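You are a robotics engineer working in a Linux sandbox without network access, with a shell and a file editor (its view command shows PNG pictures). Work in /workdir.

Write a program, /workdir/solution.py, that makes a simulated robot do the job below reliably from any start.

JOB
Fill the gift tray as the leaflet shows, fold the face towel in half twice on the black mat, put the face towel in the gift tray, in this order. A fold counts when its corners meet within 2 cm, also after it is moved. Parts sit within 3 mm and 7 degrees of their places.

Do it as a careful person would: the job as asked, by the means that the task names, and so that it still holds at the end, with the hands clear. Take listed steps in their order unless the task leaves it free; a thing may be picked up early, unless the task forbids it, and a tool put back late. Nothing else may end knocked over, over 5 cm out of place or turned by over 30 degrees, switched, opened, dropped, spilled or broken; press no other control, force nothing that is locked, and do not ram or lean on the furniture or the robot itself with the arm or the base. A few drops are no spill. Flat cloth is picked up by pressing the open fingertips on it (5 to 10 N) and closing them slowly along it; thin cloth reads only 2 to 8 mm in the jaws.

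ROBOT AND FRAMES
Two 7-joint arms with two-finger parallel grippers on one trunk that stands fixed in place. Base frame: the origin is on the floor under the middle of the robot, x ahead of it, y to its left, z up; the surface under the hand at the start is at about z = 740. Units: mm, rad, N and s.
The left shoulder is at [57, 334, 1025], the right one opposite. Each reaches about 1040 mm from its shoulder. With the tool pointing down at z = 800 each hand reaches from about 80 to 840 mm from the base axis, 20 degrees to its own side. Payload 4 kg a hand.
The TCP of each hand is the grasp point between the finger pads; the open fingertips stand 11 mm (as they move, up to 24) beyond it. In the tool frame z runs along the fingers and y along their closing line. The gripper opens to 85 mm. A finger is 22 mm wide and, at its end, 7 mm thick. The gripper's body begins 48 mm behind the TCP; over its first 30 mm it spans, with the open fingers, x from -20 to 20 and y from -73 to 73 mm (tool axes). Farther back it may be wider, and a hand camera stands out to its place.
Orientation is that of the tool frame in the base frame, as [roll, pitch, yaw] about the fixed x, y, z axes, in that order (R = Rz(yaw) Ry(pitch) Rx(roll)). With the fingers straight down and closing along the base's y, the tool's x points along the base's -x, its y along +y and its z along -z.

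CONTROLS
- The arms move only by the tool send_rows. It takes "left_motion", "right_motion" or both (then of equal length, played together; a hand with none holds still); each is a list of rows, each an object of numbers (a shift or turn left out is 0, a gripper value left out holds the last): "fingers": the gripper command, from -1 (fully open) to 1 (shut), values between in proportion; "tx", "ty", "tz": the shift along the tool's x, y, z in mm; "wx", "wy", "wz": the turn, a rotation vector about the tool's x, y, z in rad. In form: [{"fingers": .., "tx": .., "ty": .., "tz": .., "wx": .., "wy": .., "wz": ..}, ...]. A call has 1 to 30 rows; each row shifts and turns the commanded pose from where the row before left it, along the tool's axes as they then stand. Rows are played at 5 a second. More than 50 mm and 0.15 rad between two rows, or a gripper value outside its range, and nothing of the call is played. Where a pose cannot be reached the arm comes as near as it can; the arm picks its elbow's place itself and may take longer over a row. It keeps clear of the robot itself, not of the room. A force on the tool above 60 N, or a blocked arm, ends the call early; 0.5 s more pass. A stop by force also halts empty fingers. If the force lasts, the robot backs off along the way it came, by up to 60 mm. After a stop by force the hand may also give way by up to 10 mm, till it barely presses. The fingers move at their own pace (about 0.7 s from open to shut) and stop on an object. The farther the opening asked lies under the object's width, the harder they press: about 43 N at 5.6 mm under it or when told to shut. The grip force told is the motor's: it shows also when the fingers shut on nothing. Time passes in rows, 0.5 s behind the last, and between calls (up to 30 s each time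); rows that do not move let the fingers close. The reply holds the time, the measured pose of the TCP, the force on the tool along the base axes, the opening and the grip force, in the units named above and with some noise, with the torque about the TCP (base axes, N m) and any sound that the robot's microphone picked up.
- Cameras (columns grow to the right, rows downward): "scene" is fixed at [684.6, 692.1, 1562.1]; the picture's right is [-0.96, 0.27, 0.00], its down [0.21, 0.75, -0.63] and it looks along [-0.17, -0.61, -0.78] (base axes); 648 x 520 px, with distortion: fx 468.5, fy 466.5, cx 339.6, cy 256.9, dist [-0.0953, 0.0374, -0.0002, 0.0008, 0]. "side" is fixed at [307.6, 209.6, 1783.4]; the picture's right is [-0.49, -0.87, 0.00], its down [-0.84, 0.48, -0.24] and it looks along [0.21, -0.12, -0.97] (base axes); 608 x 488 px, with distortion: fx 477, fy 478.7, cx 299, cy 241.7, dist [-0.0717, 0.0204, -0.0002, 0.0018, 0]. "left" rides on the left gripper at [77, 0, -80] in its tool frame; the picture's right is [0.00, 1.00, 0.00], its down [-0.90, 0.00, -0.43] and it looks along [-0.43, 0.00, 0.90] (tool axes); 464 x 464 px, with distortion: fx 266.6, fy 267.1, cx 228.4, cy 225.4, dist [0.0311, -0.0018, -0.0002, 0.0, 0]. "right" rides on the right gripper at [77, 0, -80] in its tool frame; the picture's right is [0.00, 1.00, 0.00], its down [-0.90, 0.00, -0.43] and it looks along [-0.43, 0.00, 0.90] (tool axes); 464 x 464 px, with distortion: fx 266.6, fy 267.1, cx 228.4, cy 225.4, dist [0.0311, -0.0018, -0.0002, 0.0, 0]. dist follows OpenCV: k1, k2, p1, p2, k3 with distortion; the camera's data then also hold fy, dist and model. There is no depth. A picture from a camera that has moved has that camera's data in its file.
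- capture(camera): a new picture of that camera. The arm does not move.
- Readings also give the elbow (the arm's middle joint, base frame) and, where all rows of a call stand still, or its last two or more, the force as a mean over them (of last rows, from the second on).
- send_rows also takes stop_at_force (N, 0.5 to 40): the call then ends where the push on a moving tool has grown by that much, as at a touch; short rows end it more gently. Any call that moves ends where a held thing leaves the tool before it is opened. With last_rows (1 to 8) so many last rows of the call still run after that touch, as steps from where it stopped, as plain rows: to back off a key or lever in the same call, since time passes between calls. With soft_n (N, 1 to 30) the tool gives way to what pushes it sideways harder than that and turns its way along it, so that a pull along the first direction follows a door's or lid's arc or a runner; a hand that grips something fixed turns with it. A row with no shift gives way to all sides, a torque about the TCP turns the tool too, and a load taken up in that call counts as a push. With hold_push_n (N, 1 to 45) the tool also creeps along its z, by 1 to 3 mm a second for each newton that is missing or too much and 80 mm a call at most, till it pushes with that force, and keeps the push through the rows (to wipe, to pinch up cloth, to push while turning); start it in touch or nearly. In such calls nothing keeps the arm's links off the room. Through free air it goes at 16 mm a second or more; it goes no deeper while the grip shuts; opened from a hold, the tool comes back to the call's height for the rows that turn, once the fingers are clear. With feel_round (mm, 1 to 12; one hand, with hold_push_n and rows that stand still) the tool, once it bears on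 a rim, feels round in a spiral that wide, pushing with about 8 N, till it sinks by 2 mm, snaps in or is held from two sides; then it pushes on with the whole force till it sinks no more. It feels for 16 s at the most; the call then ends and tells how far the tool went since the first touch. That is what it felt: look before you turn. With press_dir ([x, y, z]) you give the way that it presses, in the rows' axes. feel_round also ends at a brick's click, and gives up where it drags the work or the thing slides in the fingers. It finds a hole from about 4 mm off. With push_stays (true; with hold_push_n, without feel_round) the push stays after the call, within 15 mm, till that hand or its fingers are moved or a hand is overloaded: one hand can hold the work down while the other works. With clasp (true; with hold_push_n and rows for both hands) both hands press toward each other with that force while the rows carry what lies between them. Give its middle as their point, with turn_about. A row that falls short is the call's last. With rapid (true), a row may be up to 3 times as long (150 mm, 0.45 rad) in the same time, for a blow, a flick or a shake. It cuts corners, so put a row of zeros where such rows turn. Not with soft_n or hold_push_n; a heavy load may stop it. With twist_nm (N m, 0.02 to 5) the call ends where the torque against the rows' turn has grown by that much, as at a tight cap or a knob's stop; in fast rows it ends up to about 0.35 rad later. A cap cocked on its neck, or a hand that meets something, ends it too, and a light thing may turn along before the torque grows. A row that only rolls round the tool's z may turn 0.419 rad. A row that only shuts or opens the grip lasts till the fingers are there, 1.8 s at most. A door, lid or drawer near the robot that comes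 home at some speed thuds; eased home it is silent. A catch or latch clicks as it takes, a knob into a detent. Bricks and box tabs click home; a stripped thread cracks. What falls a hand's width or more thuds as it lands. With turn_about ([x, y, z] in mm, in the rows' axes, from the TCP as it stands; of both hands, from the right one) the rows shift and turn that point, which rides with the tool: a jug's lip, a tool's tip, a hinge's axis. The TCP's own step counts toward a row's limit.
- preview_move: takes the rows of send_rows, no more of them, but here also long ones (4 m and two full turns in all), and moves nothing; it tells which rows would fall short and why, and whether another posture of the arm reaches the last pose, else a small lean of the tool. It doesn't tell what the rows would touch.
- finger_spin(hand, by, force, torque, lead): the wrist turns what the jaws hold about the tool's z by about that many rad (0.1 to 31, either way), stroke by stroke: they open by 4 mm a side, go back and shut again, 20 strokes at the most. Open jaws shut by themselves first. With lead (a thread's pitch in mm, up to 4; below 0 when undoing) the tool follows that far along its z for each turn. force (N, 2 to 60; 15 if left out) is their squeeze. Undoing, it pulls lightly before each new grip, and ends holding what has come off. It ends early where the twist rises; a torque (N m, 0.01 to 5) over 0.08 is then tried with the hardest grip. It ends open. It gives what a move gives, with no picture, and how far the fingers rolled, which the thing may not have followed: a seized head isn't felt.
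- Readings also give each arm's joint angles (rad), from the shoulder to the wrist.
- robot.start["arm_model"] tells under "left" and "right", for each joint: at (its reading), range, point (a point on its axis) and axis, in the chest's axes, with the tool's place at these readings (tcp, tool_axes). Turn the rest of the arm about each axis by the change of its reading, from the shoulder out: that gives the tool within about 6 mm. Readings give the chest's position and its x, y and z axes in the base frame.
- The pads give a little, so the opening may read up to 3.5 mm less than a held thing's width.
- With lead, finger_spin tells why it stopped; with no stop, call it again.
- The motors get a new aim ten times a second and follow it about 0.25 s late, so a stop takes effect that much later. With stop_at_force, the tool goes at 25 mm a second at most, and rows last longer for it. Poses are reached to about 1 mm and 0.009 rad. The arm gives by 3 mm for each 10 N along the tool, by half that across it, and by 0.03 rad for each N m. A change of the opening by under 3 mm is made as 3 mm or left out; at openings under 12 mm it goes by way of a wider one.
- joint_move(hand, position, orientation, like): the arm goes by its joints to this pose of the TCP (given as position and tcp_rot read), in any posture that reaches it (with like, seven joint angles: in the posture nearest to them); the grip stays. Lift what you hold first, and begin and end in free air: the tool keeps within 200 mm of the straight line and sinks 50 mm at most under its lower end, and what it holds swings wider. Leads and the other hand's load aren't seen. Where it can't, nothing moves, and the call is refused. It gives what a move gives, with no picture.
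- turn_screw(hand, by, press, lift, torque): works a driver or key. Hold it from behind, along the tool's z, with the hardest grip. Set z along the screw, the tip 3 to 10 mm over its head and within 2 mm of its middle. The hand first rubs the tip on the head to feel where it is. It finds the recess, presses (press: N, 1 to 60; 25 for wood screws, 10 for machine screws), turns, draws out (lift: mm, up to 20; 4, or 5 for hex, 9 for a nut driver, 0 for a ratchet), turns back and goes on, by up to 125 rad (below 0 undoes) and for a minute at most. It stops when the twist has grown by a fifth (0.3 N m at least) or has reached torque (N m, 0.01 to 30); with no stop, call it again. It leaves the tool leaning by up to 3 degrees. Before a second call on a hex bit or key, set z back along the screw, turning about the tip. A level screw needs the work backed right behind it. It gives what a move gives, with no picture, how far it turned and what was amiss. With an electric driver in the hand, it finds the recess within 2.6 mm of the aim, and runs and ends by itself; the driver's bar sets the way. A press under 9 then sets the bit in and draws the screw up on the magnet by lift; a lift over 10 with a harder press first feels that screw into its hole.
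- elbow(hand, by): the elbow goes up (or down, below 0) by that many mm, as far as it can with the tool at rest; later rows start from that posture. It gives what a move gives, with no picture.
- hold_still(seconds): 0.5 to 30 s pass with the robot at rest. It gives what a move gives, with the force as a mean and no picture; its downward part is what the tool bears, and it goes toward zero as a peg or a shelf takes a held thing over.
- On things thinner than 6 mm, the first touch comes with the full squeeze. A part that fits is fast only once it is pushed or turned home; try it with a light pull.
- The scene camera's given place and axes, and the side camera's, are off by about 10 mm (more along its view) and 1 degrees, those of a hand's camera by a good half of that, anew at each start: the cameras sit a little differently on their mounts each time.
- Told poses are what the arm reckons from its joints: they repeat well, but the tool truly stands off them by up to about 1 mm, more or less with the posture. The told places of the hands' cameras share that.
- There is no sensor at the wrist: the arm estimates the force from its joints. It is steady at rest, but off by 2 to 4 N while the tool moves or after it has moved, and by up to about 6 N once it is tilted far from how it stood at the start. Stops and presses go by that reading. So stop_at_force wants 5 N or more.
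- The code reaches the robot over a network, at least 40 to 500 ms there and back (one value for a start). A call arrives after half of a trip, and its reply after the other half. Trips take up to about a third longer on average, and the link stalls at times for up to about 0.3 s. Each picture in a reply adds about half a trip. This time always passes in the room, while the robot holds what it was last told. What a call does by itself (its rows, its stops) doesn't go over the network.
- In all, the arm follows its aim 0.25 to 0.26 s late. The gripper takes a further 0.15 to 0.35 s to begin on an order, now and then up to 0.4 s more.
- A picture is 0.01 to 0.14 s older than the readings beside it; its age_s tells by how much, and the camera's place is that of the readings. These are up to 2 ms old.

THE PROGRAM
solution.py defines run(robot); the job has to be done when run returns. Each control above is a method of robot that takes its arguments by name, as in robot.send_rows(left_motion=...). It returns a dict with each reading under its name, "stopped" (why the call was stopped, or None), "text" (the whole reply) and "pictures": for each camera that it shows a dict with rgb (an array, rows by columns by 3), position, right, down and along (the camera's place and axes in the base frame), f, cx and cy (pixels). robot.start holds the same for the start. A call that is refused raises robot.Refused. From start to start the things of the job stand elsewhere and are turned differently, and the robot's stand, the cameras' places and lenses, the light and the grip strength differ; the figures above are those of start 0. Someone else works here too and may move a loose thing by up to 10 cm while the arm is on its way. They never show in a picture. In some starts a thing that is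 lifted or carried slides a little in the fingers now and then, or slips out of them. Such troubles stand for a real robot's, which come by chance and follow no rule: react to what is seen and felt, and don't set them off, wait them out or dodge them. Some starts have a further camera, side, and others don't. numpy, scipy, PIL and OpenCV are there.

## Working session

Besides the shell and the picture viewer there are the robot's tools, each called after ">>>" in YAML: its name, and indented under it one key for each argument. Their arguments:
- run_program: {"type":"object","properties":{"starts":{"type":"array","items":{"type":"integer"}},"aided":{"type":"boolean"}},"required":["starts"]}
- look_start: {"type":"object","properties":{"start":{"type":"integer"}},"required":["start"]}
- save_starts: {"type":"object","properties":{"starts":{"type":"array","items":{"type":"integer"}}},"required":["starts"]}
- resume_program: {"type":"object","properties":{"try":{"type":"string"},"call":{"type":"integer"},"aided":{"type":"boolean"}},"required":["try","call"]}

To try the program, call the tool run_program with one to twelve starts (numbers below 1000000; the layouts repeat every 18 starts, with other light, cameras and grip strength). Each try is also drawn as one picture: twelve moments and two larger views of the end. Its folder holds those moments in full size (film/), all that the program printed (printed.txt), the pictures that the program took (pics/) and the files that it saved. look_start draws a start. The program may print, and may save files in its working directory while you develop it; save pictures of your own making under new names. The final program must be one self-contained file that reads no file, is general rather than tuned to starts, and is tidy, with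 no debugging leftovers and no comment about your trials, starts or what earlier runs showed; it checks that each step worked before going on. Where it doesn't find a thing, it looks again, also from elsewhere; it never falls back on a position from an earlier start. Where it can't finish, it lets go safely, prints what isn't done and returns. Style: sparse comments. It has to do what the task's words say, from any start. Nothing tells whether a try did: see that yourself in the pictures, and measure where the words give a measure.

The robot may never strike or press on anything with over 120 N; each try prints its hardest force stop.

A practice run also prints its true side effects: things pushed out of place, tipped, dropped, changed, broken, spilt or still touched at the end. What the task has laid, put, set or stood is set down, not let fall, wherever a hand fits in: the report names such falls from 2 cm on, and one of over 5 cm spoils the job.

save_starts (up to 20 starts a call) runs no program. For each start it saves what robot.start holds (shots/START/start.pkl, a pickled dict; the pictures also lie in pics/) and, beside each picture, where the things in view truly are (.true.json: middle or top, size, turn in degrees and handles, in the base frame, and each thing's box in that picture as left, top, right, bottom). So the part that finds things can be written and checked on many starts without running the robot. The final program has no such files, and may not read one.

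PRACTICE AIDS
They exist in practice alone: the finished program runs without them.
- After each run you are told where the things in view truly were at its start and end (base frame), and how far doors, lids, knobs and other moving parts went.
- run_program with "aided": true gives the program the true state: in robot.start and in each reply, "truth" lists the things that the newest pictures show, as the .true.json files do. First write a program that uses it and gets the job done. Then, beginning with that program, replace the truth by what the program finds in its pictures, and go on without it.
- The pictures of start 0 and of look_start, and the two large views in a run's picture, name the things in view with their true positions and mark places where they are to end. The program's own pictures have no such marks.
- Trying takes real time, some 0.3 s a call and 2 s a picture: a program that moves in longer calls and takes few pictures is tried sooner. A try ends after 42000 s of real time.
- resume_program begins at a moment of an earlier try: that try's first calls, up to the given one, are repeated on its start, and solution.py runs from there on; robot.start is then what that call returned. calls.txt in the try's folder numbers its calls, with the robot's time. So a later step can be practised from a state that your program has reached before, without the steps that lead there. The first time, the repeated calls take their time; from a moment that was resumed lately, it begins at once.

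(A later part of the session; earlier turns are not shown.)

```bash
cd /workdir && cat src/d_hands.py src/e_room.py
```

```text
# ---------------------------------------------------------------- hands

# A hand's pose has z pointing back along the tool, the jaws closing along y and the camera towards -x.
TOOL_AXES = np.diag([-1.0, 1.0, -1.0])
ROW_KEYS = ("tx", "ty", "tz", "wx", "wy", "wz")
WRIST_LENGTH, NEAREST, REACH = 309.5, 265.0, 724.0
WRIST_TURN = (0.1, 5.55)
OPEN = 85.0


def shoulder(side):
    return np.array([60.0, 330.0 * SIGN[side], 1025.0])


def azimuth(side, place):
    return angle_of(np.asarray(place)[:2] - shoulder(side)[:2])


def stretch(side, q):
    return norm(to_base(q, (0, 0, WRIST_LENGTH)) - shoulder(side))


def is_handy(side, place):
    """Whether an arm can work at a place without crossing the other."""
    return SIGN[side] * place[1] > -230


def leaned(side, q):
    """The pose, leaned outwards or inwards as far as it takes to reach it."""
    q = np.array(q, float)
    while not NEAREST < stretch(side, q) < REACH and norm(q[4:]) < 1.1:
        q[4:] += 0.01 * heading(azimuth(side, q)) * np.sign(stretch(side, q) - REACH + 1)
    return q


def wrist_yaws(side, place, yaw, period=2 * PI):
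    """The yaws equal to this one that the wrist can take up at that place."""
    low, high = WRIST_TURN
    start = azimuth(side, place)
    return start + SIGN[side] * np.arange((SIGN[side] * (yaw - start) - low) % period + low, high, period)


def nearest_yaw(side, place, yaw):
    start = azimuth(side, place)
    return start + SIGN[side] * np.clip(SIGN[side] * (yaw - start), *WRIST_TURN)


def tip_length(opening):
    """How far the fingertips stand beyond the TCP."""
    return np.sqrt(57.15 ** 2 - (opening / 2 - 5) ** 2) - 33.15


def gripper_points(opening):
    half, tip = opening / 2, tip_length(opening)
    slices = [(-tip, 11, half + 7), (15 - tip, 11, half + 10), (35 - tip, 12, half + 16), (30, 18, half / 2 + 44)]
    points = [(x * a, y * b, z) for z, x, outer in slices for y in (half, outer) for a in (-1, 0, 1) for b in (-1, 1)]
    points += product((-11, 0, 11), (-half / 2, 0, half / 2), [-tip])
    points += product((-22, 22), (-70, -45, -20, 0, 20, 45, 70), (48, 75))
    points += product((-100, -77, -55), (-22, 0, 22), (58, 100))
    return np.vstack([points] + [flat(circle(width, count=12)[0], z) for width, z in ((100, 85), (110, 130), (170, 180))])


class Hands:
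    def __init__(self, robot):
        self.robot, self.readings = robot, robot.start
        self.mount = {side: np.zeros(6) for side in SIDES}
        self.gain = {}

    def read(self, side, name):
        return np.array(self.readings[f"{side}_{name}"], float)

    def width(self, side):
        return float(self.read(side, "grip_width"))

    def holds(self, side):
        return self.width(side) > 1.5 and self.read(side, "grip_force") > 3

    def pose(self, side):
        place = self.read(side, "position")
        turn = Rotation.from_euler("xyz", self.read(side, "tcp_rot")).as_matrix() @ TOOL_AXES
        roll = 2.9 - self.read(side, "joint angles")[6]
        return pose_of(place, turn, azimuth(side, place) + SIGN[side] * roll)

    def rows(self, side, path, widths):
        rows = []
        for before, after in zip([self.pose(side)] + path, path):
            axes = turn_of(before) @ TOOL_AXES
            turn = Rotation.from_matrix(axes.T @ turn_of(after) @ TOOL_AXES).as_rotvec()
            rows.append(dict(zip(ROW_KEYS, np.r_[(after[:3] - before[:3]) @ axes, turn].tolist())))
        if widths is not None:
            for row, width in zip(rows, np.broadcast_to(widths, len(rows))):
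                row["fingers"] = float(np.clip(1 - 2 * width / OPEN, -1, 1))
        return rows

    def play(self, paths, widths=None, slack=15.0, **options):
        """Follow lists of poses together. True if a touch ended the move."""
        count = max(map(len, paths.values()))
        rows = {side: self.rows(side, path, (widths or {}).get(side)) for side, path in paths.items()}
        for first in range(0, count, 30):
            motions = {f"{side}_motion": rows[side][first:first + 30] for side in paths}
            try:
                self.readings = self.robot.send_rows(**motions, **options)
            except self.robot.Refused as refusal:
                raise Trouble(refusal) from None
            log_call(self, paths, min(first + 30, count) - 1, options)  #D
            stopped = self.readings["stopped"]
            if stopped and "left the tool" in stopped:
                raise Slip("it slipped out of the fingers")
            if stopped and "stop_at_force" in options:
                return True
            if stopped and "feel_round" not in options:
                raise Trouble(stopped)
            for side, path in paths.items():
                miss = norm(self.pose(side)[:3] - path[min(first + 30, count) - 1][:3])
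                if miss > slack and "hold_push_n" not in options:
                    raise Trouble(f"the {side} hand fell short of its aim")
        return False

    def paths(self, goals, step):
        """Straight lines through each hand's poses, which the hands pass at the same times."""
        paths = {side: [self.pose(side)] for side in goals}
        stops = {side: np.reshape(goals[side], (-1, 6)) for side in goals}
        for leg in range(max(map(len, stops.values()))):
            gaps = {side: leaned(side, poses[min(leg, len(poses) - 1)]) - paths[side][-1] for side, poses in stops.items()}
            count = 1 + int(max(max(norm(gap[:3]) / step, (abs(gap[3]) + norm(gap[4:])) / 0.135) for gap in gaps.values()))
            for side, gap in gaps.items():
                paths[side] += list(paths[side][-1] + np.outer(np.arange(1, count + 1) / count, gap))
        return {side: path[1:] + path[-1:] for side, path in paths.items()}

    def can_follow(self, side, stops):
        path = self.paths({side: stops}, 100)[side]
        rows = self.rows(side, path[::-(len(path) // 30 + 1)][::-1], None)
        try:
            log("   preview", self.robot.preview_move(**{f"{side}_motion": rows})["text"][:200])  #D
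            return "would fall short" not in self.robot.preview_move(**{f"{side}_motion": rows})["text"]
        except self.robot.Refused:
            return False

    def move(self, goals, widths=None, step=42.0, **options):
        return self.play(self.paths(goals, step), widths, **options)

    def travel(self, goals, height, widths=None, slack=15.0):
        """Go to each hand's goal, no lower than `height` on the way across."""
        here = {side: self.pose(side) for side in goals}
        legs = [{side: at_height(q, max(q[2], height)) for side, q in ends.items()} for ends in (here, goals)] + [goals]
        if all(q[2] > height - 2 for q in goals.values()):
            del legs[1]
        if all(q[2] > height - 2 for q in here.values()):
            del legs[0]
        self.move({side: [leg[side] for leg in legs] for side in goals}, widths, slack=slack)

    def settle(self, side, goal):
        for _ in range(3):
            miss = goal - self.pose(side)
            if norm(miss[:2]) < 0.4 and abs(miss[2]) < 1.5 and norm(miss[3:]) < 0.008:
                break
            self.move({side: goal - 0.35 * np.clip(miss, -1, 1) * [1, 1, 1, 0, 0, 0]}, step=15)

    def grip(self, widths, count=1, **options):
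        ramps = {side: np.linspace(self.width(side), width, count + 1)[1:] for side, width in widths.items()}
        self.play({side: [self.pose(side)] * count for side in widths}, ramps, **options)

    def let_go(self):
        """Lower what is still held until it bears on something, open the fingers and lift the hands."""
        for side in SIDES:
            if self.holds(side):
                with suppress(Trouble):
                    self.move({side: at_height(self.pose(side), TABLE_Z + 20)}, step=5, stop_at_force=6)
                with suppress(Trouble):
                    self.grip({side: self.width(side) + 25}, 2)
            if self.pose(side)[2] < OVER_Z - 5:
                with suppress(Trouble):
                    insist(self.move, {side: at_height(self.pose(side), OVER_Z)}, None, 25)

    def look(self, side):
        reply = self.robot.capture(camera=side)
        log_capture(self, side, reply)  #D
        taken = reply["pictures"][side], self.mount[side], self.width(side)
        if side not in self.gain:
            self.gain[side] = white_balance(View(*taken))
        return View(*taken, self.gain[side])


# ---------------------------------------------------------------- the table

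# The work area, from the middle of the mat. The leaflet leans back behind it.
AREA_FRONT, AREA_BACK, AREA_LEFT, AREA_RIGHT = -230.0, 205.0, 375.0, -520.0
LEAFLET_LEFT = 220.0
TOWEL_TINT = (39, 80, 0.22, 0.25)


class Table:
    """What is known of the things on the table, and the looking that keeps it up to date."""

    def __init__(self, hands):
        self.hands = hands
        self.mat = self.tray = None
        self.places = {}
        self.filled = []
        self.cloth = np.zeros((0, 2))

    # -- room

    def pocket(self, part):
        """The pose of a part in its pocket."""
        return np.r_[to_base(self.tray, (POCKET_X, part.pocket_y, -POCKET_DEPTH)), self.tray[3:]]

    def floor_at(self, xy):
        local = to_local(self.tray, flat(xy, self.tray[2]))[..., :2]
        in_bay = box_gap(pose((BAY_X, 0), 0), BAY_SIZE, local) < 0
        return np.where(box_gap(self.tray, TRAY_SIZE, xy) < 0, self.tray[2] - BAY_DEPTH * in_bay,
                        np.where(box_gap(self.mat, MAT_SIZE, xy) < 0, MAT_Z, TABLE_Z))[()]

    def border_gap(self, points, thing=None):
        """Distance of points from what stands round the work area, which widens to take in a thing."""
        x, y, z = np.moveaxis(points - np.r_[self.mat[:2], TABLE_Z], -1, 0)
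        back, left, beside = AREA_BACK, AREA_LEFT, LEAFLET_LEFT
        if thing is not None:
            tx, ty = thing[:2] - self.mat[:2]
            left = max(left, ty + 45)
            if tx > back + 50 and ty > 100:
                beside = min(beside, ty - 30)
            elif ty < beside:
                back = max(back, tx + 25)
        leaflet = np.maximum.reduce([0.9 * (back + 0.48 * z - x), y - beside, z - 275])
        return np.minimum.reduce([leaflet, np.maximum(left - y, z - 160), np.maximum(y - AREA_RIGHT, z - 90)])

    def in_area(self, xy):
        x, y = xy - self.mat[:2]
        return AREA_FRONT - 10 < x < 430 and AREA_RIGHT + 20 < y < 470

    def tray_gap(self, points):
        local = to_local(self.tray, points)
        return np.maximum.reduce([box_gap(np.zeros(6), TRAY_SIZE, local[:, :2]), local[:, 2],
                                  -box_gap(pose((BAY_X, 0), 0), BAY_SIZE, local[:, :2])])

    def gap(self, points, part=None, leeway=0.0):
        """Distance of points from everything but the table and that part."""
        gaps = [self.border_gap(points, self.places.get(part)) + leeway, self.tray_gap(points)]
        gaps += [other.gap(q, points) for other, q in self.places.items() if other is not part]
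        if len(self.cloth):
            beside = norm(points[:, None, :2] - self.cloth).min(1)
            gaps.append(np.maximum(beside + 4, points[:, 2] - TABLE_Z - 45))
        return np.min(gaps, 0)

    # -- looking

    def outlook(self, side, xy, z=HIGH_Z, yaw=0.0, back=0.0):
        """A pose to look from, lifted until the hand is clear of what stands round the work area."""
        yaw = nearest_yaw(side, xy, yaw)
        place = np.asarray(xy) - back * heading(yaw)
        q = pose(place, z, nearest_yaw(side, place, yaw))
        while q[2] < HIGH_Z and self.border_gap(to_base(leaned(side, q), gripper_points(OPEN))).min() < 12:
            q = raised(q, 20)
        return q

    def look_from(self, goals, height=OVER_Z):
        self.hands.travel(goals, height, dict.fromkeys((side for side in goals if not self.hands.holds(side)), OPEN), 80)
        return {side: self.hands.look(side) for side in goals}

    def make_room(self, side, *places):
        """Take the other hand away from where this one is to work."""
        other = OTHER[side]
        least = max(SIGN[other] * place[1] for place in places) + 330
        if SIGN[other] * self.hands.pose(other)[1] < least - 20:
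            xy = (min(self.mat[0] - 70, 450), SIGN[other] * max(least, 200))
            self.hands.travel({other: self.outlook(other, xy)}, OVER_Z)

    def survey(self):
        """Find the mat and the tray, and by their edges how the cameras sit on the hands."""
        views = {side: [] for side in SIDES}
        for x, y in ((430, 215), (520, 170), (330, 280), (500, 330)):
            goals = {side: self.outlook(side, (x, y * SIGN[side]), 1130) for side in SIDES}
            for side, view in self.look_from(goals, HIGH_Z).items():
                views[side].append(view)
            self.mat = find_mat(views["left"] + views["right"])
            self.tray = find_tray(views["right"][-1:], self.filled)
            if self.mat is not None and self.tray is not None and self.calibrate():
                return
        raise Trouble("the mat or the tray is not to be seen")

    def calibrate(self):
        views = {side: [] for side in SIDES}
        pockets = to_base(self.tray, (POCKET_X - 40, 0, 0))[:2]
        turns = azimuth("right", pockets) - np.array([0.1, 1.6, 3.1, 4.6])
        for offset, left_yaw, right_yaw, z in zip(((-60, 230), (60, 200), (0, 200), (150, 230)),
                                                  (0, PI / 2, PI, 0.6), turns, (990, 930, 990, 930)):
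            goals = {"left": self.outlook("left", self.mat[:2] + offset, HIGH_Z, left_yaw),
                     "right": self.outlook("right", pockets, z, right_yaw)}
            for side, view in self.look_from(goals).items():
                views[side].append(view)
        mount_spread = (6, 6, 6, 0.012, 0.012, 0.012)
        self.mat, mat_share = fit_outline(views["left"], mat_outline, self.mat, (10, 10, 0.1, 0.05, 1e-4, 1e-4),
                                          (10, 6, 4, 2, 2), mount_spread)
        self.tray, share = fit_outline(views["right"], tray_outline(self.filled),
                                       at_height(self.tray, tray_top(self.mat, self.tray)),
                                       (10, 10, 0.05, 0.05, 0.01, 0.01), (12, 8, 5, 3, 2, 2), mount_spread)
        log("calibrated", self.mat, self.tray, mat_share, share, *self.hands.mount.values())  #D
        if mat_share < 0.6 or share < 0.75:
            self.hands.mount["left"][:] = self.hands.mount["right"][:] = 0
            return False
        self.spot_parts(views["left"])
        return True

    def follow_tray(self, view, hidden=(), least_share=0.62):
        """Bring the tray's pose up to date from a view. False if it does not show the tray."""
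        def fit(start, spread, reaches):
            parts = [part.hull(carried(self.pocket(part), self.tray, start)) for part in self.filled]
            return fit_outline([view.without([*parts, *hidden])], tray_outline(self.filled), start, spread, reaches)

        tray, share = fit(self.tray, (3, 3, 0.02, 0.02, 2e-4, 2e-4), (5, 3, 2))
        for shift in 4.5 * heading(np.arange(6) * PI / 3) if share < 0.72 else []:
            other = fit(shifted(self.tray, shift), (3, 3, 0.02, 0.02, 2e-4, 2e-4), (3, 2, 2))
            if other[1] > max(share + 0.04, 0.68):
                tray, share = other
        if share < least_share and (found := find_tray([view], self.filled)) is not None:
            tray, share = fit(at_height(found, tray_top(self.mat, found)), (3, 3, 0.02, 0.02, 0.005, 0.005), (4, 2, 2))
        log("tray", tray, share, tray_error(tray))  #D
        if share < least_share:
            return False
        self.tray = tray
        self.places.update({part: self.pocket(part) for part in self.filled})
        return True

    def find_tray_again(self):
        for shift in ((0, 0), (-60, 80), (60, -80)):
            goal = self.outlook("right", self.tray[:2] + shift, 1100, back=40)
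            self.make_room("right", goal)
            if self.follow_tray(self.look_from({"right": goal})["right"]):
                return
        raise Trouble("the tray is not to be seen")

    def refresh(self):
        """Look over the whole work area again."""
        goals = {"left": self.outlook("left", self.mat[:2] + (-70, 190), 1080),
                 "right": self.outlook("right", (self.tray[0] - 50, min(self.tray[1], self.mat[1] - 230)))}
        views = list(self.look_from(goals).values())
        if not self.follow_tray(views[1]):
            self.find_tray_again()
        grid = Grid(self.mat[:2] - 330, self.mat[:2] + 330, 6)
        yellow, _ = grid.plan(views, lambda view: view.tint(*TOWEL_TINT), TABLE_Z + 10)
        mask = cv2.morphologyEx((yellow > 0.4).astype(np.uint8), cv2.MORPH_OPEN, np.ones((3, 3)))
        mask[box_gap(self.tray, TRAY_SIZE, grid.xy) < 15] = 0
        self.cloth = grid.xy[::2, ::2][mask[::2, ::2] > 0]
        return views

    # -- parts

    def last_seen(self, part):
        return part.middle(self.places[part])[:2] if part in self.places else None

    def sightings(self, views, part, tilts, known, tried=()):
        """(score, pose) of what looks like the part, the likeliest first; the leaflet's pictures count for less."""
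        seeds = [known] * (known is not None) + [xy for xy in blob_places(views, part) if self.in_area(xy)]
        found = []
        for xy in [xy for xy in seeds if is_apart(xy, tried)][:20]:
            score, q = likeliest(best_shift(views, part, part.resting(stance, xy, self.floor_at(xy)), 15, 3)
                                 for stance in part.stances(tilts))
            xy = part.middle(q)[:2]
            if score > 0.1 and is_apart(xy, tried):
                moved = 0 if known is None else min(norm(xy - known), 180)
                at_leaflet = xy[0] > self.mat[0] + AREA_BACK + 15 and xy[1] < self.mat[1] + 100
                found.append(((score + fit_part(views, part, q)[1]) / 2 - moved / 1500 - 0.2 * at_leaflet, q))
        return sorted(found, key=lambda item: -item[0])

    def spot_parts(self, views):
        """Note where the loose parts stand."""
        for part in PARTS:
            if part not in self.filled and is_upright(self.places.get(part, np.zeros(6))):
                for score, q in self.sightings(views, part, [0], self.last_seen(part))[:1]:
                    log("spot", part.name, score, q, error(part, q))  #D
                    if score > 0.35:
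                        self.places[part] = q

    def views_round(self, side, xy, yaws, z=OVER_Z):
        goals = [self.outlook(side, xy, z, yaw, back=55) for yaw in yaws]
        self.make_room(side, *goals)
        return [self.look_from({side: goal})[side] for goal in goals]

    def stance_in(self, views, part, xy):
        """(score, pose) of a part near xy that may stand, lie or lean, also on top of something."""
        floor = self.floor_at(xy)
        tries = [best_shift(views, part, part.resting(stance, xy, floor + lift), 24, 4)
                 for stance in part.stances((0, 0.6, 1.1, PI / 2, 2.0, PI)) for lift in (0, 14, 30)]
        tries.sort(key=lambda item: -item[0])
        kept = []
        for _, q in tries:
            if len(kept) < 7 and all(norm(turn_of(q)[:, 2] - turn_of(other)[:, 2]) > 0.6 or
                                     (part.box and abs(wrap(q[3] - other[3], PI)) > 0.5) for other in kept):
                kept.append(q)
        fits = []
        for q in kept:
            along = [q + np.r_[turn_of(q)[:, 2] * shift, 0, 0, 0] for shift in ([0] if is_upright(q) else range(-21, 22, 7))]
            q = max(along, key=lambda q: fit_part(views, part, q, (3, 3, 3, 0.15, 0.15, 0.15))[1])
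            fits.append(rated_fit(views, part, q))
        for score, q in sorted(fits, key=lambda fit: -fit[0])[:2]:
            for _ in range(3):
                if score > 0.25 and likeliest(fits)[0] < 0.6:
                    score, q = likeliest([(score, q)] + [rated_fit(views, part, near) for near in nudges(part, q)])
                    fits.append((score, q))
        log("   stances", *[f"{s:.2f}/{np.rad2deg(norm(q[4:])):.0f}@{np.rad2deg(angle_of(-q[4:])):.0f}" for s, q in fits])  #D
        return likeliest(fits)

    def sits(self, part, views):
        """Whether the views show the part down in its pocket."""
        q = self.pocket(part)
        sunk, proud = (fit_part(views, part, raised(q, lift), (1, 1, 1, 0.01, 0.01, 0.01), True)[1]
                       for lift in (0, POCKET_DEPTH))
        log("   sits", sunk, proud, error(part, q))  #D
        return sunk > max(proud, 0.35)

    def check_pockets(self):
        """Strike off the parts that are no longer seen to sit in their pockets."""
        self.find_tray_again()
        row = to_base(self.tray, (POCKET_X, 0, 0))[:2]
        views = self.views_round("right", row, wrist_yaws("right", row, self.tray[3], PI), 940)
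        self.follow_tray(views[-1])
        for part in [part for part in self.filled if not self.sits(part, views)]:
            if not (self.examine(part, self.pocket(part)[:2]) and self.is_seated(part)):
                self.filled.remove(part)

    def is_seated(self, part):
        miss = self.places[part][:3] - self.pocket(part)[:3]
        return is_upright(self.places[part]) and norm(miss[:2]) < 4 and abs(miss[2]) < 6

    def examine(self, part, xy):
        """Look at a place from three sides. True if the part is there; its pose is then noted."""
        side = cheapest((abs(norm(xy - shoulder(side)[:2]) - 500), side) for side in SIDES if is_handy(side, xy))[1]
        at_pocket = norm(xy - self.pocket(part)[:2]) < 20
        side = "right" if at_pocket else side
        views = self.views_round(side, xy, azimuth(side, xy) + SIGN[side] * np.array([0.3, 2.1, 4.0]))
        if at_pocket and self.sits(part, views):
            self.places[part] = self.pocket(part)
            return True
        near = [part.middle(q)[:2] for _, q in self.sightings(views, part, (0, PI / 2, PI), xy)]
        score, q = self.stance_in(views, part, next((seen for seen in near if norm(seen - xy) < 90), xy))
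        log("examine", part.name, xy, score, q, error(part, q))  #D
        xy = part.middle(q)[:2]
        if score < 0.47 or not self.in_area(xy):
            return False
        if part.label:
            top = turn_of(self.places.get(part, np.zeros(6)))[:, 2]
            log("   twins", [f"{label_score(views, part, twin):.3f}/{np.rad2deg(norm(twin[4:])):.0f}" for twin in part.twins(q)])  #D
            q = max(part.twins(q), key=lambda twin: label_score(views, part, twin) + 0.03 * top @ turn_of(twin)[:, 2])
        standing = is_upright(q) and abs(q[2] - self.floor_at(xy)) < 5
        self.places[part] = pose(xy, self.floor_at(xy), q[3]) if standing else q
        return True

    def search(self, part):
        """Find a part that may have been moved or have fallen over, looking from more and more places."""
        views, tried = self.refresh(), [self.pocket(other)[:2] for other in self.filled]
        known = self.last_seen(part)
        for look in range(10):
            if look:
                offset = np.array([(80, -60)[look % 2], (320, 220, 170)[look % 3]])
                goals = {side: self.outlook(side, self.mat[:2] + offset * (1, SIGN[side]), 1020 if look < 3 else 940,
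                                            SIGN[side] * (look * 1.75 % 5.5)) for side in SIDES}
                views = views[-2:] + list(self.look_from(goals).values())
            for score, q in self.sightings(views, part, (0, PI / 2, PI), known, tried)[:3]:
                xy = part.middle(q)[:2]
                log("  sighting", score, xy, error(part, q))  #D
                if score > (0.15 if look > 1 else 0.3) and is_apart(xy, tried):
                    tried.append(xy)
                    if self.examine(part, xy):
                        return
        raise Trouble("it is not to be seen")
```

```bash
cd /workdir && cat src/f_fill.py; cat dev/debug.py
```

```text
# ---------------------------------------------------------------- filling the tray

CARRY_Z = 845.0     # of a carried part's lowest point


@dataclass(frozen=True)
class Grip:
    side: str
    hand: np.ndarray
    width: float
    swing: float = 0.0      # the turn about the closing line that stands the part up


def hand_at(place, yaw, lean, sway=0.0):
    """A hand that leans about its closing line and sways across it."""
    return np.r_[place, yaw, lean * heading(yaw) + sway * across(heading(yaw))]


def turned(hand, by, swing=0.0):
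    ahead = heading(hand[3])
    return hand_at(hand[:3], hand[3] + by, hand[4:] @ ahead + swing, hand[4:] @ across(ahead))


class Filler:
    def __init__(self, table):
        self.table, self.hands = table, table.hands
        self.held = self.spot = None
        self.failed = []    # the grips tried since a part was last taken

    def fill(self):
        """Put in the parts that are missing, in the leaflet's order, until all are seen to sit."""
        for unsure in (False, True, True):
            for part in PARTS:
                self.put_in(part, unsure)
            self.table.check_pockets()
            if len(self.table.filled) == len(PARTS):
                return
        raise Trouble("the parts do not stay in their pockets")

    def put_in(self, part, unsure):
        patience = 24
        while part not in self.table.filled:
            if patience <= 0:
                raise Trouble(f"the {part.name} does not come to sit in its pocket")
            try:
                patience, unsure = patience - 1, self.advance(part, unsure)
            except Trouble as trouble:
                print(f"{part.name}: {trouble}")
                patience, unsure = patience - (8 if isinstance(trouble, Unseen) else 1), True
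                self.withdraw(part)

    def withdraw(self, part):
        """Bring the hands up after a step has failed, setting down what they still hold."""
        for side in filter(self.hands.holds, SIDES):
            try:
                self.set_aside(side, part)
            except Trouble as trouble:
                print(f"{part.name}: {trouble}")
        self.hands.let_go()

    def advance(self, part, unsure):
        """Take a part one step nearer to its pocket. True if it has to be looked over again."""
        table = self.table
        if not unsure:
            table.spot_parts(table.refresh())
        if unsure or part not in table.places:
            table.search(part)
            if table.is_seated(part):
                table.filled.append(part)
                return False
        fallen = not is_upright(table.places[part])
        if self.grip_for_pocket(part) is None:
            self.relay(part)
        if not fallen and (grip := self.grip_for_pocket(part)) is not None:
            self.insert(part, grip)
        return fallen

    # -- choosing a grip

    def cost(self, side, hand, width, part):
        """How awkward a hand's pose is; infinite where it cannot be taken up."""
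        if not (is_handy(side, hand) and NEAREST < stretch(side, hand) < REACH):
            return np.inf
        local = gripper_points(width + 20)
        points = to_base(hand, local)
        leeway = np.clip(5 - self.table.border_gap(points, self.table.places.get(part)).min(), 0, 22)
        gap = min(self.table.gap(points, part, leeway).min(), (points[local[:, 2] > 40, 2] - TABLE_Z).min() - 8)
        roll = SIGN[side] * (hand[3] - azimuth(side, hand))
        if gap < 1:
            return np.inf
        again = sum(grip.side == side and norm(grip.hand[:3] - hand[:3]) < 25 and abs(grip.hand[3] - hand[3]) < 0.5
                    for grip in self.failed[-4:])
        return 120 / min(gap, 25) + 15 * leeway + 25 * norm(hand[4:]) ** 2 + 0.6 * abs(roll - 1.2) + 8 * again

    def standing_grips(self, side, part, leans, tips):
        """(cost, grip) for the ways to take a standing part with the fingertips that high up it."""
        q = self.table.places[part]
        ways = [(q[3] + PI / 2, PI, part.box[0]), (q[3], PI, part.box[1])] if part.box else [(0, PI / 12, 2 * part.radius)]
        for (yaw, period, width), lean in product(ways, leans):
            for turn in wrist_yaws(side, q, yaw, period):
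                hand = hand_at(to_base(q, (0, 0, tips + tip_length(width))), turn, lean)
                yield self.cost(side, hand, width, part) + 15 * abs(lean), Grip(side, hand, width)

    def fallen_grips(self, side, part):
        """(cost, grip) for the ways to take a fallen part and turn it towards upright, or else only to move it."""
        q = self.table.places[part]
        middle, hull = part.middle(q), part.hull(q)
        for wrong, twin in enumerate(part.twins(q) if part.box else [q]):
            top, tilt = turn_of(twin)[:, 2], norm(twin[4:])
            swing = tilt - PI / 2 * (tilt > 2.3)
            point = middle - top * (part.height / 2 - min(0.4 * part.height, 28)) * (tilt < 2.3)
            floor = max(self.table.floor_at(point[:2]), hull[:, 2].min())
            ways = [(swing, swing / 2 + more, 0.0) for more in np.arange(-0.25, 0.26, 0.125)]
            ways += product([0.0], np.arange(-0.75, 0.76, 0.25), [0.0] if part.box else np.arange(-0.5, 0.51, 0.25))
            on_end = norm(top[:2]) < 0.24
            ahead = angle_of(turn_of(twin)[:, 0] if on_end else top)
            yaws = wrist_yaws(side, middle, ahead, PI / 6 if on_end and not part.box else PI)
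            for yaw, (swing, slant, sway) in product(yaws, ways):
                sense = np.sign(np.cos(yaw - ahead) + 1e-6)
                hand = hand_at(point, yaw, -sense * slant, sway)
                width = np.ptp(hull @ turn_of(hand)[:, 1])
                low = to_base(hand, gripper_points(width + 20 * abs(sway)))[:, 2].min()
                hand[:3] = to_base(hand, (0, 0, max(tip_length(width) - 8, (floor + 2 - low) / turn_of(hand)[2, 2])))
                grip = Grip(side, hand, width, sense * swing)
                if (cost := self.cost(side, hand, width, part)) < np.inf:
                    yield cost + cheapest(self.placings(part, grip))[0] + (90 if swing < 0.2 else 50 * bool(wrong)), grip

    def grip_for_pocket(self, part):
        """The right hand's grip, if it can take the part straight from above."""
        q = self.table.places[part]
        if not is_upright(q) or abs(q[2] - TABLE_Z) > 8 or stretch("right", pose(q, OVER_Z)) > REACH - 30:
            return None
        cost, grip = cheapest(option for option in self.standing_grips("right", part, [0.0], part.hold_from)
                              if not part.box or option[1].width == part.box[0])
        return grip if cost < 20 else None

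    def free_spot(self, part):
        """Where to stand a part so that both hands can get at it."""
        table = self.table
        spots = Grid(table.mat[:2] + (-165, -300), table.mat[:2] + (130, 260), 12).xy.reshape(-1, 2)
        spots = spots[(np.abs(box_gap(table.mat, MAT_SIZE, spots)) > part.radius + 8)
                      & (box_gap(table.tray, TRAY_SIZE, spots) > 0)]
        room = table.gap(flat(spots, TABLE_Z), part)
        far = np.max([norm(spots - shoulder(side)[:2]) for side in SIDES], 0)
        edge = np.maximum(table.mat[0] - 100 - spots[:, 0], 0)
        return spots[np.argmax(np.minimum(room, 85) - 0.03 * far - np.maximum(far - 640, 0) - 0.1 * edge)]

    def placings(self, part, grip):
        """(cost, hand's pose) for the ways to set a part down at the free spot."""
        for yaw in wrist_yaws(grip.side, self.spot, grip.hand[3], PI / 8):
            hand = turned(grip.hand, yaw - grip.hand[3], grip.swing)
            q = carried(self.table.places[part], grip.hand, hand)
            hand[:3] += (part.resting(q, self.spot, self.table.floor_at(self.spot)) - q)[:3]
            yield self.cost(grip.side, hand, grip.width, part) + abs(yaw - grip.hand[3]), hand

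    def placing(self, part, grip):
        """The best of these poses that the arm can go to from the grip."""
        options = sorted(self.placings(part, grip), key=lambda option: option[0])
        for cost, hand in options:
            way = [grip.hand, at_height(grip.hand, OVER_Z - 30), at_height(hand, OVER_Z - 30), hand]
            if cost < np.inf and self.hands.can_follow(grip.side, way):
                return hand
        return options[0][1]

    # -- moving a part

    def measure(self, part, grip):
        """Look at a part from the side and then along the grip, and return the grip as it then is."""
        table, side = self.table, grip.side
        before = table.places[part]
        self.failed.append(grip)
        aside = SIGN[side] * (1.4 if SIGN[side] * (grip.hand[3] - azimuth(side, grip.hand)) < 1.4 else -1.4)
        views = table.views_round(side, part.middle(before)[:2], grip.hand[3] + np.array([aside, 0]))
        spins = np.arange(-0.3, 0.31, 0.1) if part.box and is_upright(before) else [0]
        score, q = likeliest(best_shift(views, part, before + [0, 0, 0, spin, 0, 0], 21, 3) for spin in spins)
        if is_upright(q) and abs(q[2] - TABLE_Z) < 4:
            q[2] = table.floor_at(q[:2])
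        q, share = max((fit_part(views, part, start) for start in (before, best_shift(views, part, q, 3, 1)[1])),
                       key=lambda item: item[1])
        last = min(best_shift(views[-1:], part, q, 3, 3)[0], best_shift(views, part, q, 3, 3)[0])
        log("measure", side, part.name, score, share, last, q, error(part, q))  #D
        if share < 0.3 or last < 0.12:
            raise Trouble("it is not where it was")
        table.places[part] = q
        shift = part.middle(q) - part.middle(before)
        spin = q[3] - before[3] if is_upright(q) else 0.0
        return replace(grip, hand=turned(grip.hand + np.r_[shift, 0, 0, 0], spin))

    def take(self, part, grip):
        """Close the fingers on a part. It is then noted where it is in the hand."""
        side, hands, q = grip.side, self.hands, self.table.places[part]
        fingers = to_base(grip.hand, gripper_points(grip.width + 20))[:, 2].min()
        over = raised(grip.hand, part.hull(q)[:, 2].max() + 10 - fingers)
        hands.move({side: [at_height(grip.hand, max(OVER_Z, over[2])), over]}, {side: grip.width + 20})
        if hands.move({side: grip.hand}, step=5, stop_at_force=7):
            raise Trouble("something is in the fingers' way")
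        hands.settle(side, grip.hand)
        hands.grip({side: 0})
        log("   took", hands.width(side), hands.read(side, "grip_force"))  #D
        if abs(hands.width(side) - grip.width + 1) > (3.5 if is_upright(q) else 9):
            hands.grip({side: min(grip.width + 25, OPEN)})
            raise Trouble("the fingers did not close on it")
        self.held, self.failed = carried(q, hands.pose(side), np.zeros(6)), []
        if not part.box or is_upright(q):
            self.held[1] -= part.middle(self.held)[1]

    def held_pose(self, side):
        return carried(self.held, np.zeros(6), self.hands.pose(side))

    def carry(self, side, part, goal):
        """Lift the held part, take it across and bring it down to the hand's goal."""
        hands = self.hands
        drop = max(-part.hull(carried(self.held, np.zeros(6), q * [0, 0, 0, 1, 1, 1]))[:, 2].min()
                   for q in (hands.pose(side), goal))
        try:
            hands.travel({side: goal}, CARRY_Z + drop)
            test_drop(self, side, part)  #D
        except Slip:
            self.table.places[part] = pose(hands.pose(side), TABLE_Z)
            raise

    def set_down(self, side, part, goal):
        hands, width = self.hands, self.hands.width(side)
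        self.carry(side, part, raised(goal, 22))
        hands.move({side: raised(goal, -12)}, step=3.5, stop_at_force=5)
        log("   down", hands.pose(side) - goal)  #D
        q = self.held_pose(side)
        hands.grip({side: width + 20}, 2)
        hands.move({side: at_height(hands.pose(side), OVER_Z)}, step=25)
        xy = part.middle(q)[:2]
        self.table.places[part] = pose(xy, self.table.floor_at(xy), q[3]) if is_upright(q) else q

    def set_aside(self, side, part):
        self.table.places[part], self.spot = self.held_pose(side), self.free_spot(part)
        self.table.make_room(side, self.spot)
        self.set_down(side, part, self.placing(part, Grip(side, self.hands.pose(side), self.hands.width(side))))

    def relay(self, part):
        """Stand a part where the right hand can take it from above."""
        self.spot = self.free_spot(part)
        if is_upright(self.table.places[part]):
            options = [option for side in SIDES for option in
                       self.standing_grips(side, part, np.arange(-0.6, 0.61, 0.1), max(20, part.height - 58))]
        else:
            options = [option for side in SIDES for option in self.fallen_grips(side, part)]
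        cost, grip = cheapest(options)
        log("relay", part.name, cost, grip and (grip.side, grip.hand, grip.swing))  #D
        if cost == np.inf:
            raise Trouble("neither hand can get at it")
        self.table.make_room(grip.side, self.spot)
        grip = self.measure(part, grip)
        goal = self.placing(part, grip)
        self.take(part, grip)
        self.set_down(grip.side, part, goal)

    def pocket_yaw(self, part):
        """The hand's yaw over a pocket: jaws across the row, and if it may be, the camera over the empty ones."""
        pocket = self.table.pocket(part)

        def cost(yaw):
            hand = pose(pocket, pocket[2] + part.hold_from + 22, yaw)
            gap = self.table.border_gap(to_base(hand, gripper_points(50))).min()
            return max(25 - gap, 0) + 5 * (np.cos(yaw - pocket[3] - PI / 2) < 0)

        return min(wrist_yaws("right", pocket, pocket[3] + PI / 2, PI), key=cost)

    def over_pocket(self, part, height):
        """The right hand's pose that holds the part's foot that high over the floor of its pocket."""
        pocket = self.table.pocket(part)
        hand = np.r_[0, 0, 0, self.pocket_yaw(part), pocket[4:]]
        hand[:3] = to_base(pocket, (0, 0, height)) - to_base(hand, self.held[:3])
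        return hand

    def aim(self, part):
        """Look at the held part and the tray. False if the tray is not where the hand is."""
        view, q = self.hands.look("right"), self.held_pose("right")
        log("   held", error(part, q))  #D
        hull = part.hull(q)
        before = self.table.pocket(part)
        seen = self.table.follow_tray(view, [np.vstack([hull, hull - (0, 0, 6)])])
        return seen and norm(self.table.pocket(part)[:2] - before[:2]) < 4

    def approach(self, part):
        """Bring the held part just over its pocket."""
        for _ in range(3):
            self.table.make_room("right", self.table.pocket(part))
            self.carry("right", part, self.over_pocket(part, CARRY_Z - self.table.pocket(part)[2]))
            if self.aim(part):
                self.hands.move({"right": self.over_pocket(part, POCKET_DEPTH + 14)}, step=25)
                return self.hands.settle("right", self.over_pocket(part, POCKET_DEPTH + 10))
            self.table.find_tray_again()
        raise Trouble("the tray does not stay in its place")

    def sink(self, part):
        """Lower the held part until it bears on something, and return its height over the pocket's floor."""
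        here, home = self.hands.pose("right"), self.over_pocket(part, 0)
        self.hands.move({"right": at_height(here, home[2] - 7)}, step=3, stop_at_force=6)
        log("   in", self.hands.pose("right") - home, self.hands.read("right", "ft_force"))  #D
        return self.hands.pose("right")[2] - home[2]

    def insert(self, part, grip):
        table, hands = self.table, self.hands
        self.take(part, self.measure(part, grip))
        for feel in (False, True):
            self.approach(part)
            height = self.sink(part)
            if feel and height > 14:
                hands.play({"right": [hands.pose("right")] * 5}, hold_push_n=8, feel_round=4)
                height = self.sink(part)
            if -5 < height <= 14:
                break
        else:
            raise Trouble("it does not go into its pocket")
        hands.grip({"right": grip.width + 14}, 2)
        hands.move({"right": at_height(hands.pose("right"), OVER_Z)}, step=25)
        table.places[part] = table.pocket(part)
        view = hands.look("right")
        table.follow_tray(view, [part.hull(table.places[part])])
        if not table.sits(part, [view]):
            raise Trouble("it does not sit in its pocket")
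        table.filled.append(part)

# ---- development logging
import time as _time, json as _json
np.set_printoptions(precision=2, suppress=True, linewidth=250)
_D = {"truth": {}, "t": 0, "n": 0, "f": None, "t0": _time.time()}


def log(*a):
    if _D["f"] is None:
        _D["f"] = open("log.txt", "w") if not _D.get("offline") else __import__("sys").stdout
    print(f"{_D['t']:6.1f}", *[round(float(x), 2) if isinstance(x, (float, np.floating)) else x for x in a], file=_D["f"], flush=True)


def _take_truth(reply):
    _D["t"] = reply.get("t", _D["t"])
    for t in reply.get("truth", []) or []:
        _D["truth"][t["name"] + ("_top" if "top" in t else "")] = t


def log_call(hands, paths, k, options):
    r = hands.readings
    _D["n"] += 1
    _take_truth(r)
    with open("moves.txt", "a") as f:
        for s, p in paths.items():
            print(_D["n"], r["t"], s, hands.pose(s), "miss", hands.pose(s) - p[k], "w", r[s + "_grip_width"], r[s + "_grip_force"], "F", r[s + "_ft_force"], "j7", r[s + "_joint angles"][6], options, (r["stopped"] or "")[:90], file=f)
    if r["stopped"] and "as was asked" not in r["stopped"]:
        log("STOP", r["stopped"][:200])
    for l in r["text"].split("\n"):
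        if any(w in l.lower() for w in ("sound", "thud", "fell short", "short", "click")):
            log("TEXT", l[:250])


def log_capture(hands, side, reply):
    _D["n"] += 1
    _take_truth(reply)
    with open("shots.jsonl", "a") as f:
        print(_json.dumps({"n": _D["n"], "t": _D["t"], "side": side, "mount": hands.mount[side].tolist(), "hand": hands.pose(side).tolist(), "width": hands.width(side), "truth": _D["truth"]}), file=f)


def error(part, q):
    t = _D["truth"].get(part.name)
    if t is None or q is None:
        return ""
    e = to_base(q, (0, 0, part.height / 2)) - t["centre"]
    return f"err {e.round(1)} tilt {t['tilt']}" + (f" dyaw {np.rad2deg(wrap(q[3] - np.deg2rad(t['yaw']) - PI / 2, PI)):.1f}" if part.box else "")


_print = print
def print(*a, **k):
    if "file" not in k:
        log("PRINT", *a)
    _print(*a, **k)


def tray_error(q):
    T = _D["truth"]
    if "gift tray" not in T or q is None:
        return ""
    t = T["gift tray"]
    return f"err {(q[:3] - t['centre'] - [0, 0, 15]).round(1)} {np.rad2deg(wrap(q[3] - np.deg2rad(t['yaw']) - PI / 2, PI)):.1f}"


def in_hand(view, part, q, hand):
    f, share = fit_part([view], part, q, (0.5, 0.5, 4, 0.01, 0.01, 0.01))
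    return to_local(hand, f[:3]) - to_local(hand, q[:3]), share, error(part, q)


def test_drop(filler, side, part):
    pass


def towel_truth(hands=None):
    if hands is not None:
        r = hands.robot.capture(camera="scene")
        _take_truth(r)
        with open("shots.jsonl", "a") as f:
            print(_json.dumps({"n": 0, "t": _D["t"], "side": "scene", "mount": [0] * 6, "hand": [0] * 6, "width": 85, "truth": _D["truth"]}), file=f)
    t = _D["truth"].get("face towel")
    if t is None:
        return ""
    c = np.array(t["own_corners"])
    return f"TRUE {c.astype(int).tolist()} open {t['lies_open']} top {t['top_z']} sides {norm(c - np.roll(c, -1, 0)).round().astype(int).tolist()}".replace(", ", ",")


def corner_truth(corner):
    t = _D["truth"].get("face towel")
    if t is None:
        return ""
    c = np.array(t["own_corners"])
    i = norm(c[:, :2] - corner.place).argmin()
    return f"nearest {'ABCD'[i]} off {(corner.place - c[i, :2]).round()} z {c[i, 2]}"


Corner.__repr__ = lambda c: f"<{c.place[0]:.0f},{c.place[1]:.0f} @{np.rad2deg(angle_of(c.inward)):.0f} f{c.flaw:.1f}>"


def side_look(towel, side, xy, yaw, z=850, lean=0.6):
    """dev: an oblique picture of the cloth at xy"""
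    q = hand_at(np.r_[np.asarray(xy) - 150 * heading(yaw), z], nearest_yaw(side, xy, yaw), lean)
    towel.hands.travel({side: q}, 900, {side: OPEN}, 80)
    towel.hands.look(side)
    towel.hands.move({side: at_height(q, 950) * [1, 1, 1, 1, 0, 0]}, slack=80)


def fold_truth():
    t = _D["truth"].get("face towel")
    if t is None:
        return ""
    c = np.array(t["own_corners"])
    d = norm(c[:, None, :2] - c[None, :, :2])
    return f"AB {d[0,1]:.0f} CD {d[2,3]:.0f} AD {d[0,3]:.0f} BC {d[1,2]:.0f} AC {d[0,2]:.0f} BD {d[1,3]:.0f} B-A {(c[1]-c[0]).astype(int)} C-D {(c[2]-c[3]).astype(int)} D-A {(c[3]-c[0]).astype(int)}"


def layers(folds=None, outline=None):
    """dev: corners relative to the bottom layer's, bottom to top, in the packet's axes (back, left)"""
    t = _D["truth"].get("face towel")
    if t is None:
        return ""
    c = np.array(t["own_corners"])
    if folds == 1 or "order" not in _D:
        order = _D.get("flat_order", [0, 1, 2, 3])
        _D["order"] = order
    c = c[_D["order"]]
    axes = np.eye(2)
    if outline is not None:
        ways, size = outline.axes()
        left = ways[size.argmax()]
        left = left * np.sign((outline.centre - c[0, :2]) @ left)
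        axes = np.array([-across(left), left])
    rel = lambda p, o: "(%d %d %d)" % tuple(np.round(np.r_[axes @ (p - o)[:2], (p - o)[2]]))
    if folds == 1:
        return f"R {rel(c[1], c[0])} L {rel(c[2], c[3])}"
    d = norm(c[:, None, :2] - c[None, :, :2])
    return f"{c[0].astype(int)} " + " ".join(rel(p, c[0]) for p in c[1:]) + f" MAX {d.max():.0f}"


def note_order():
    t = _D["truth"].get("face towel")
    if t is not None:
        c = np.array(t["own_corners"])[:, :2]
        _D["flat_order"] = list(np.argsort(angle_of(c - c.mean(0))))
```

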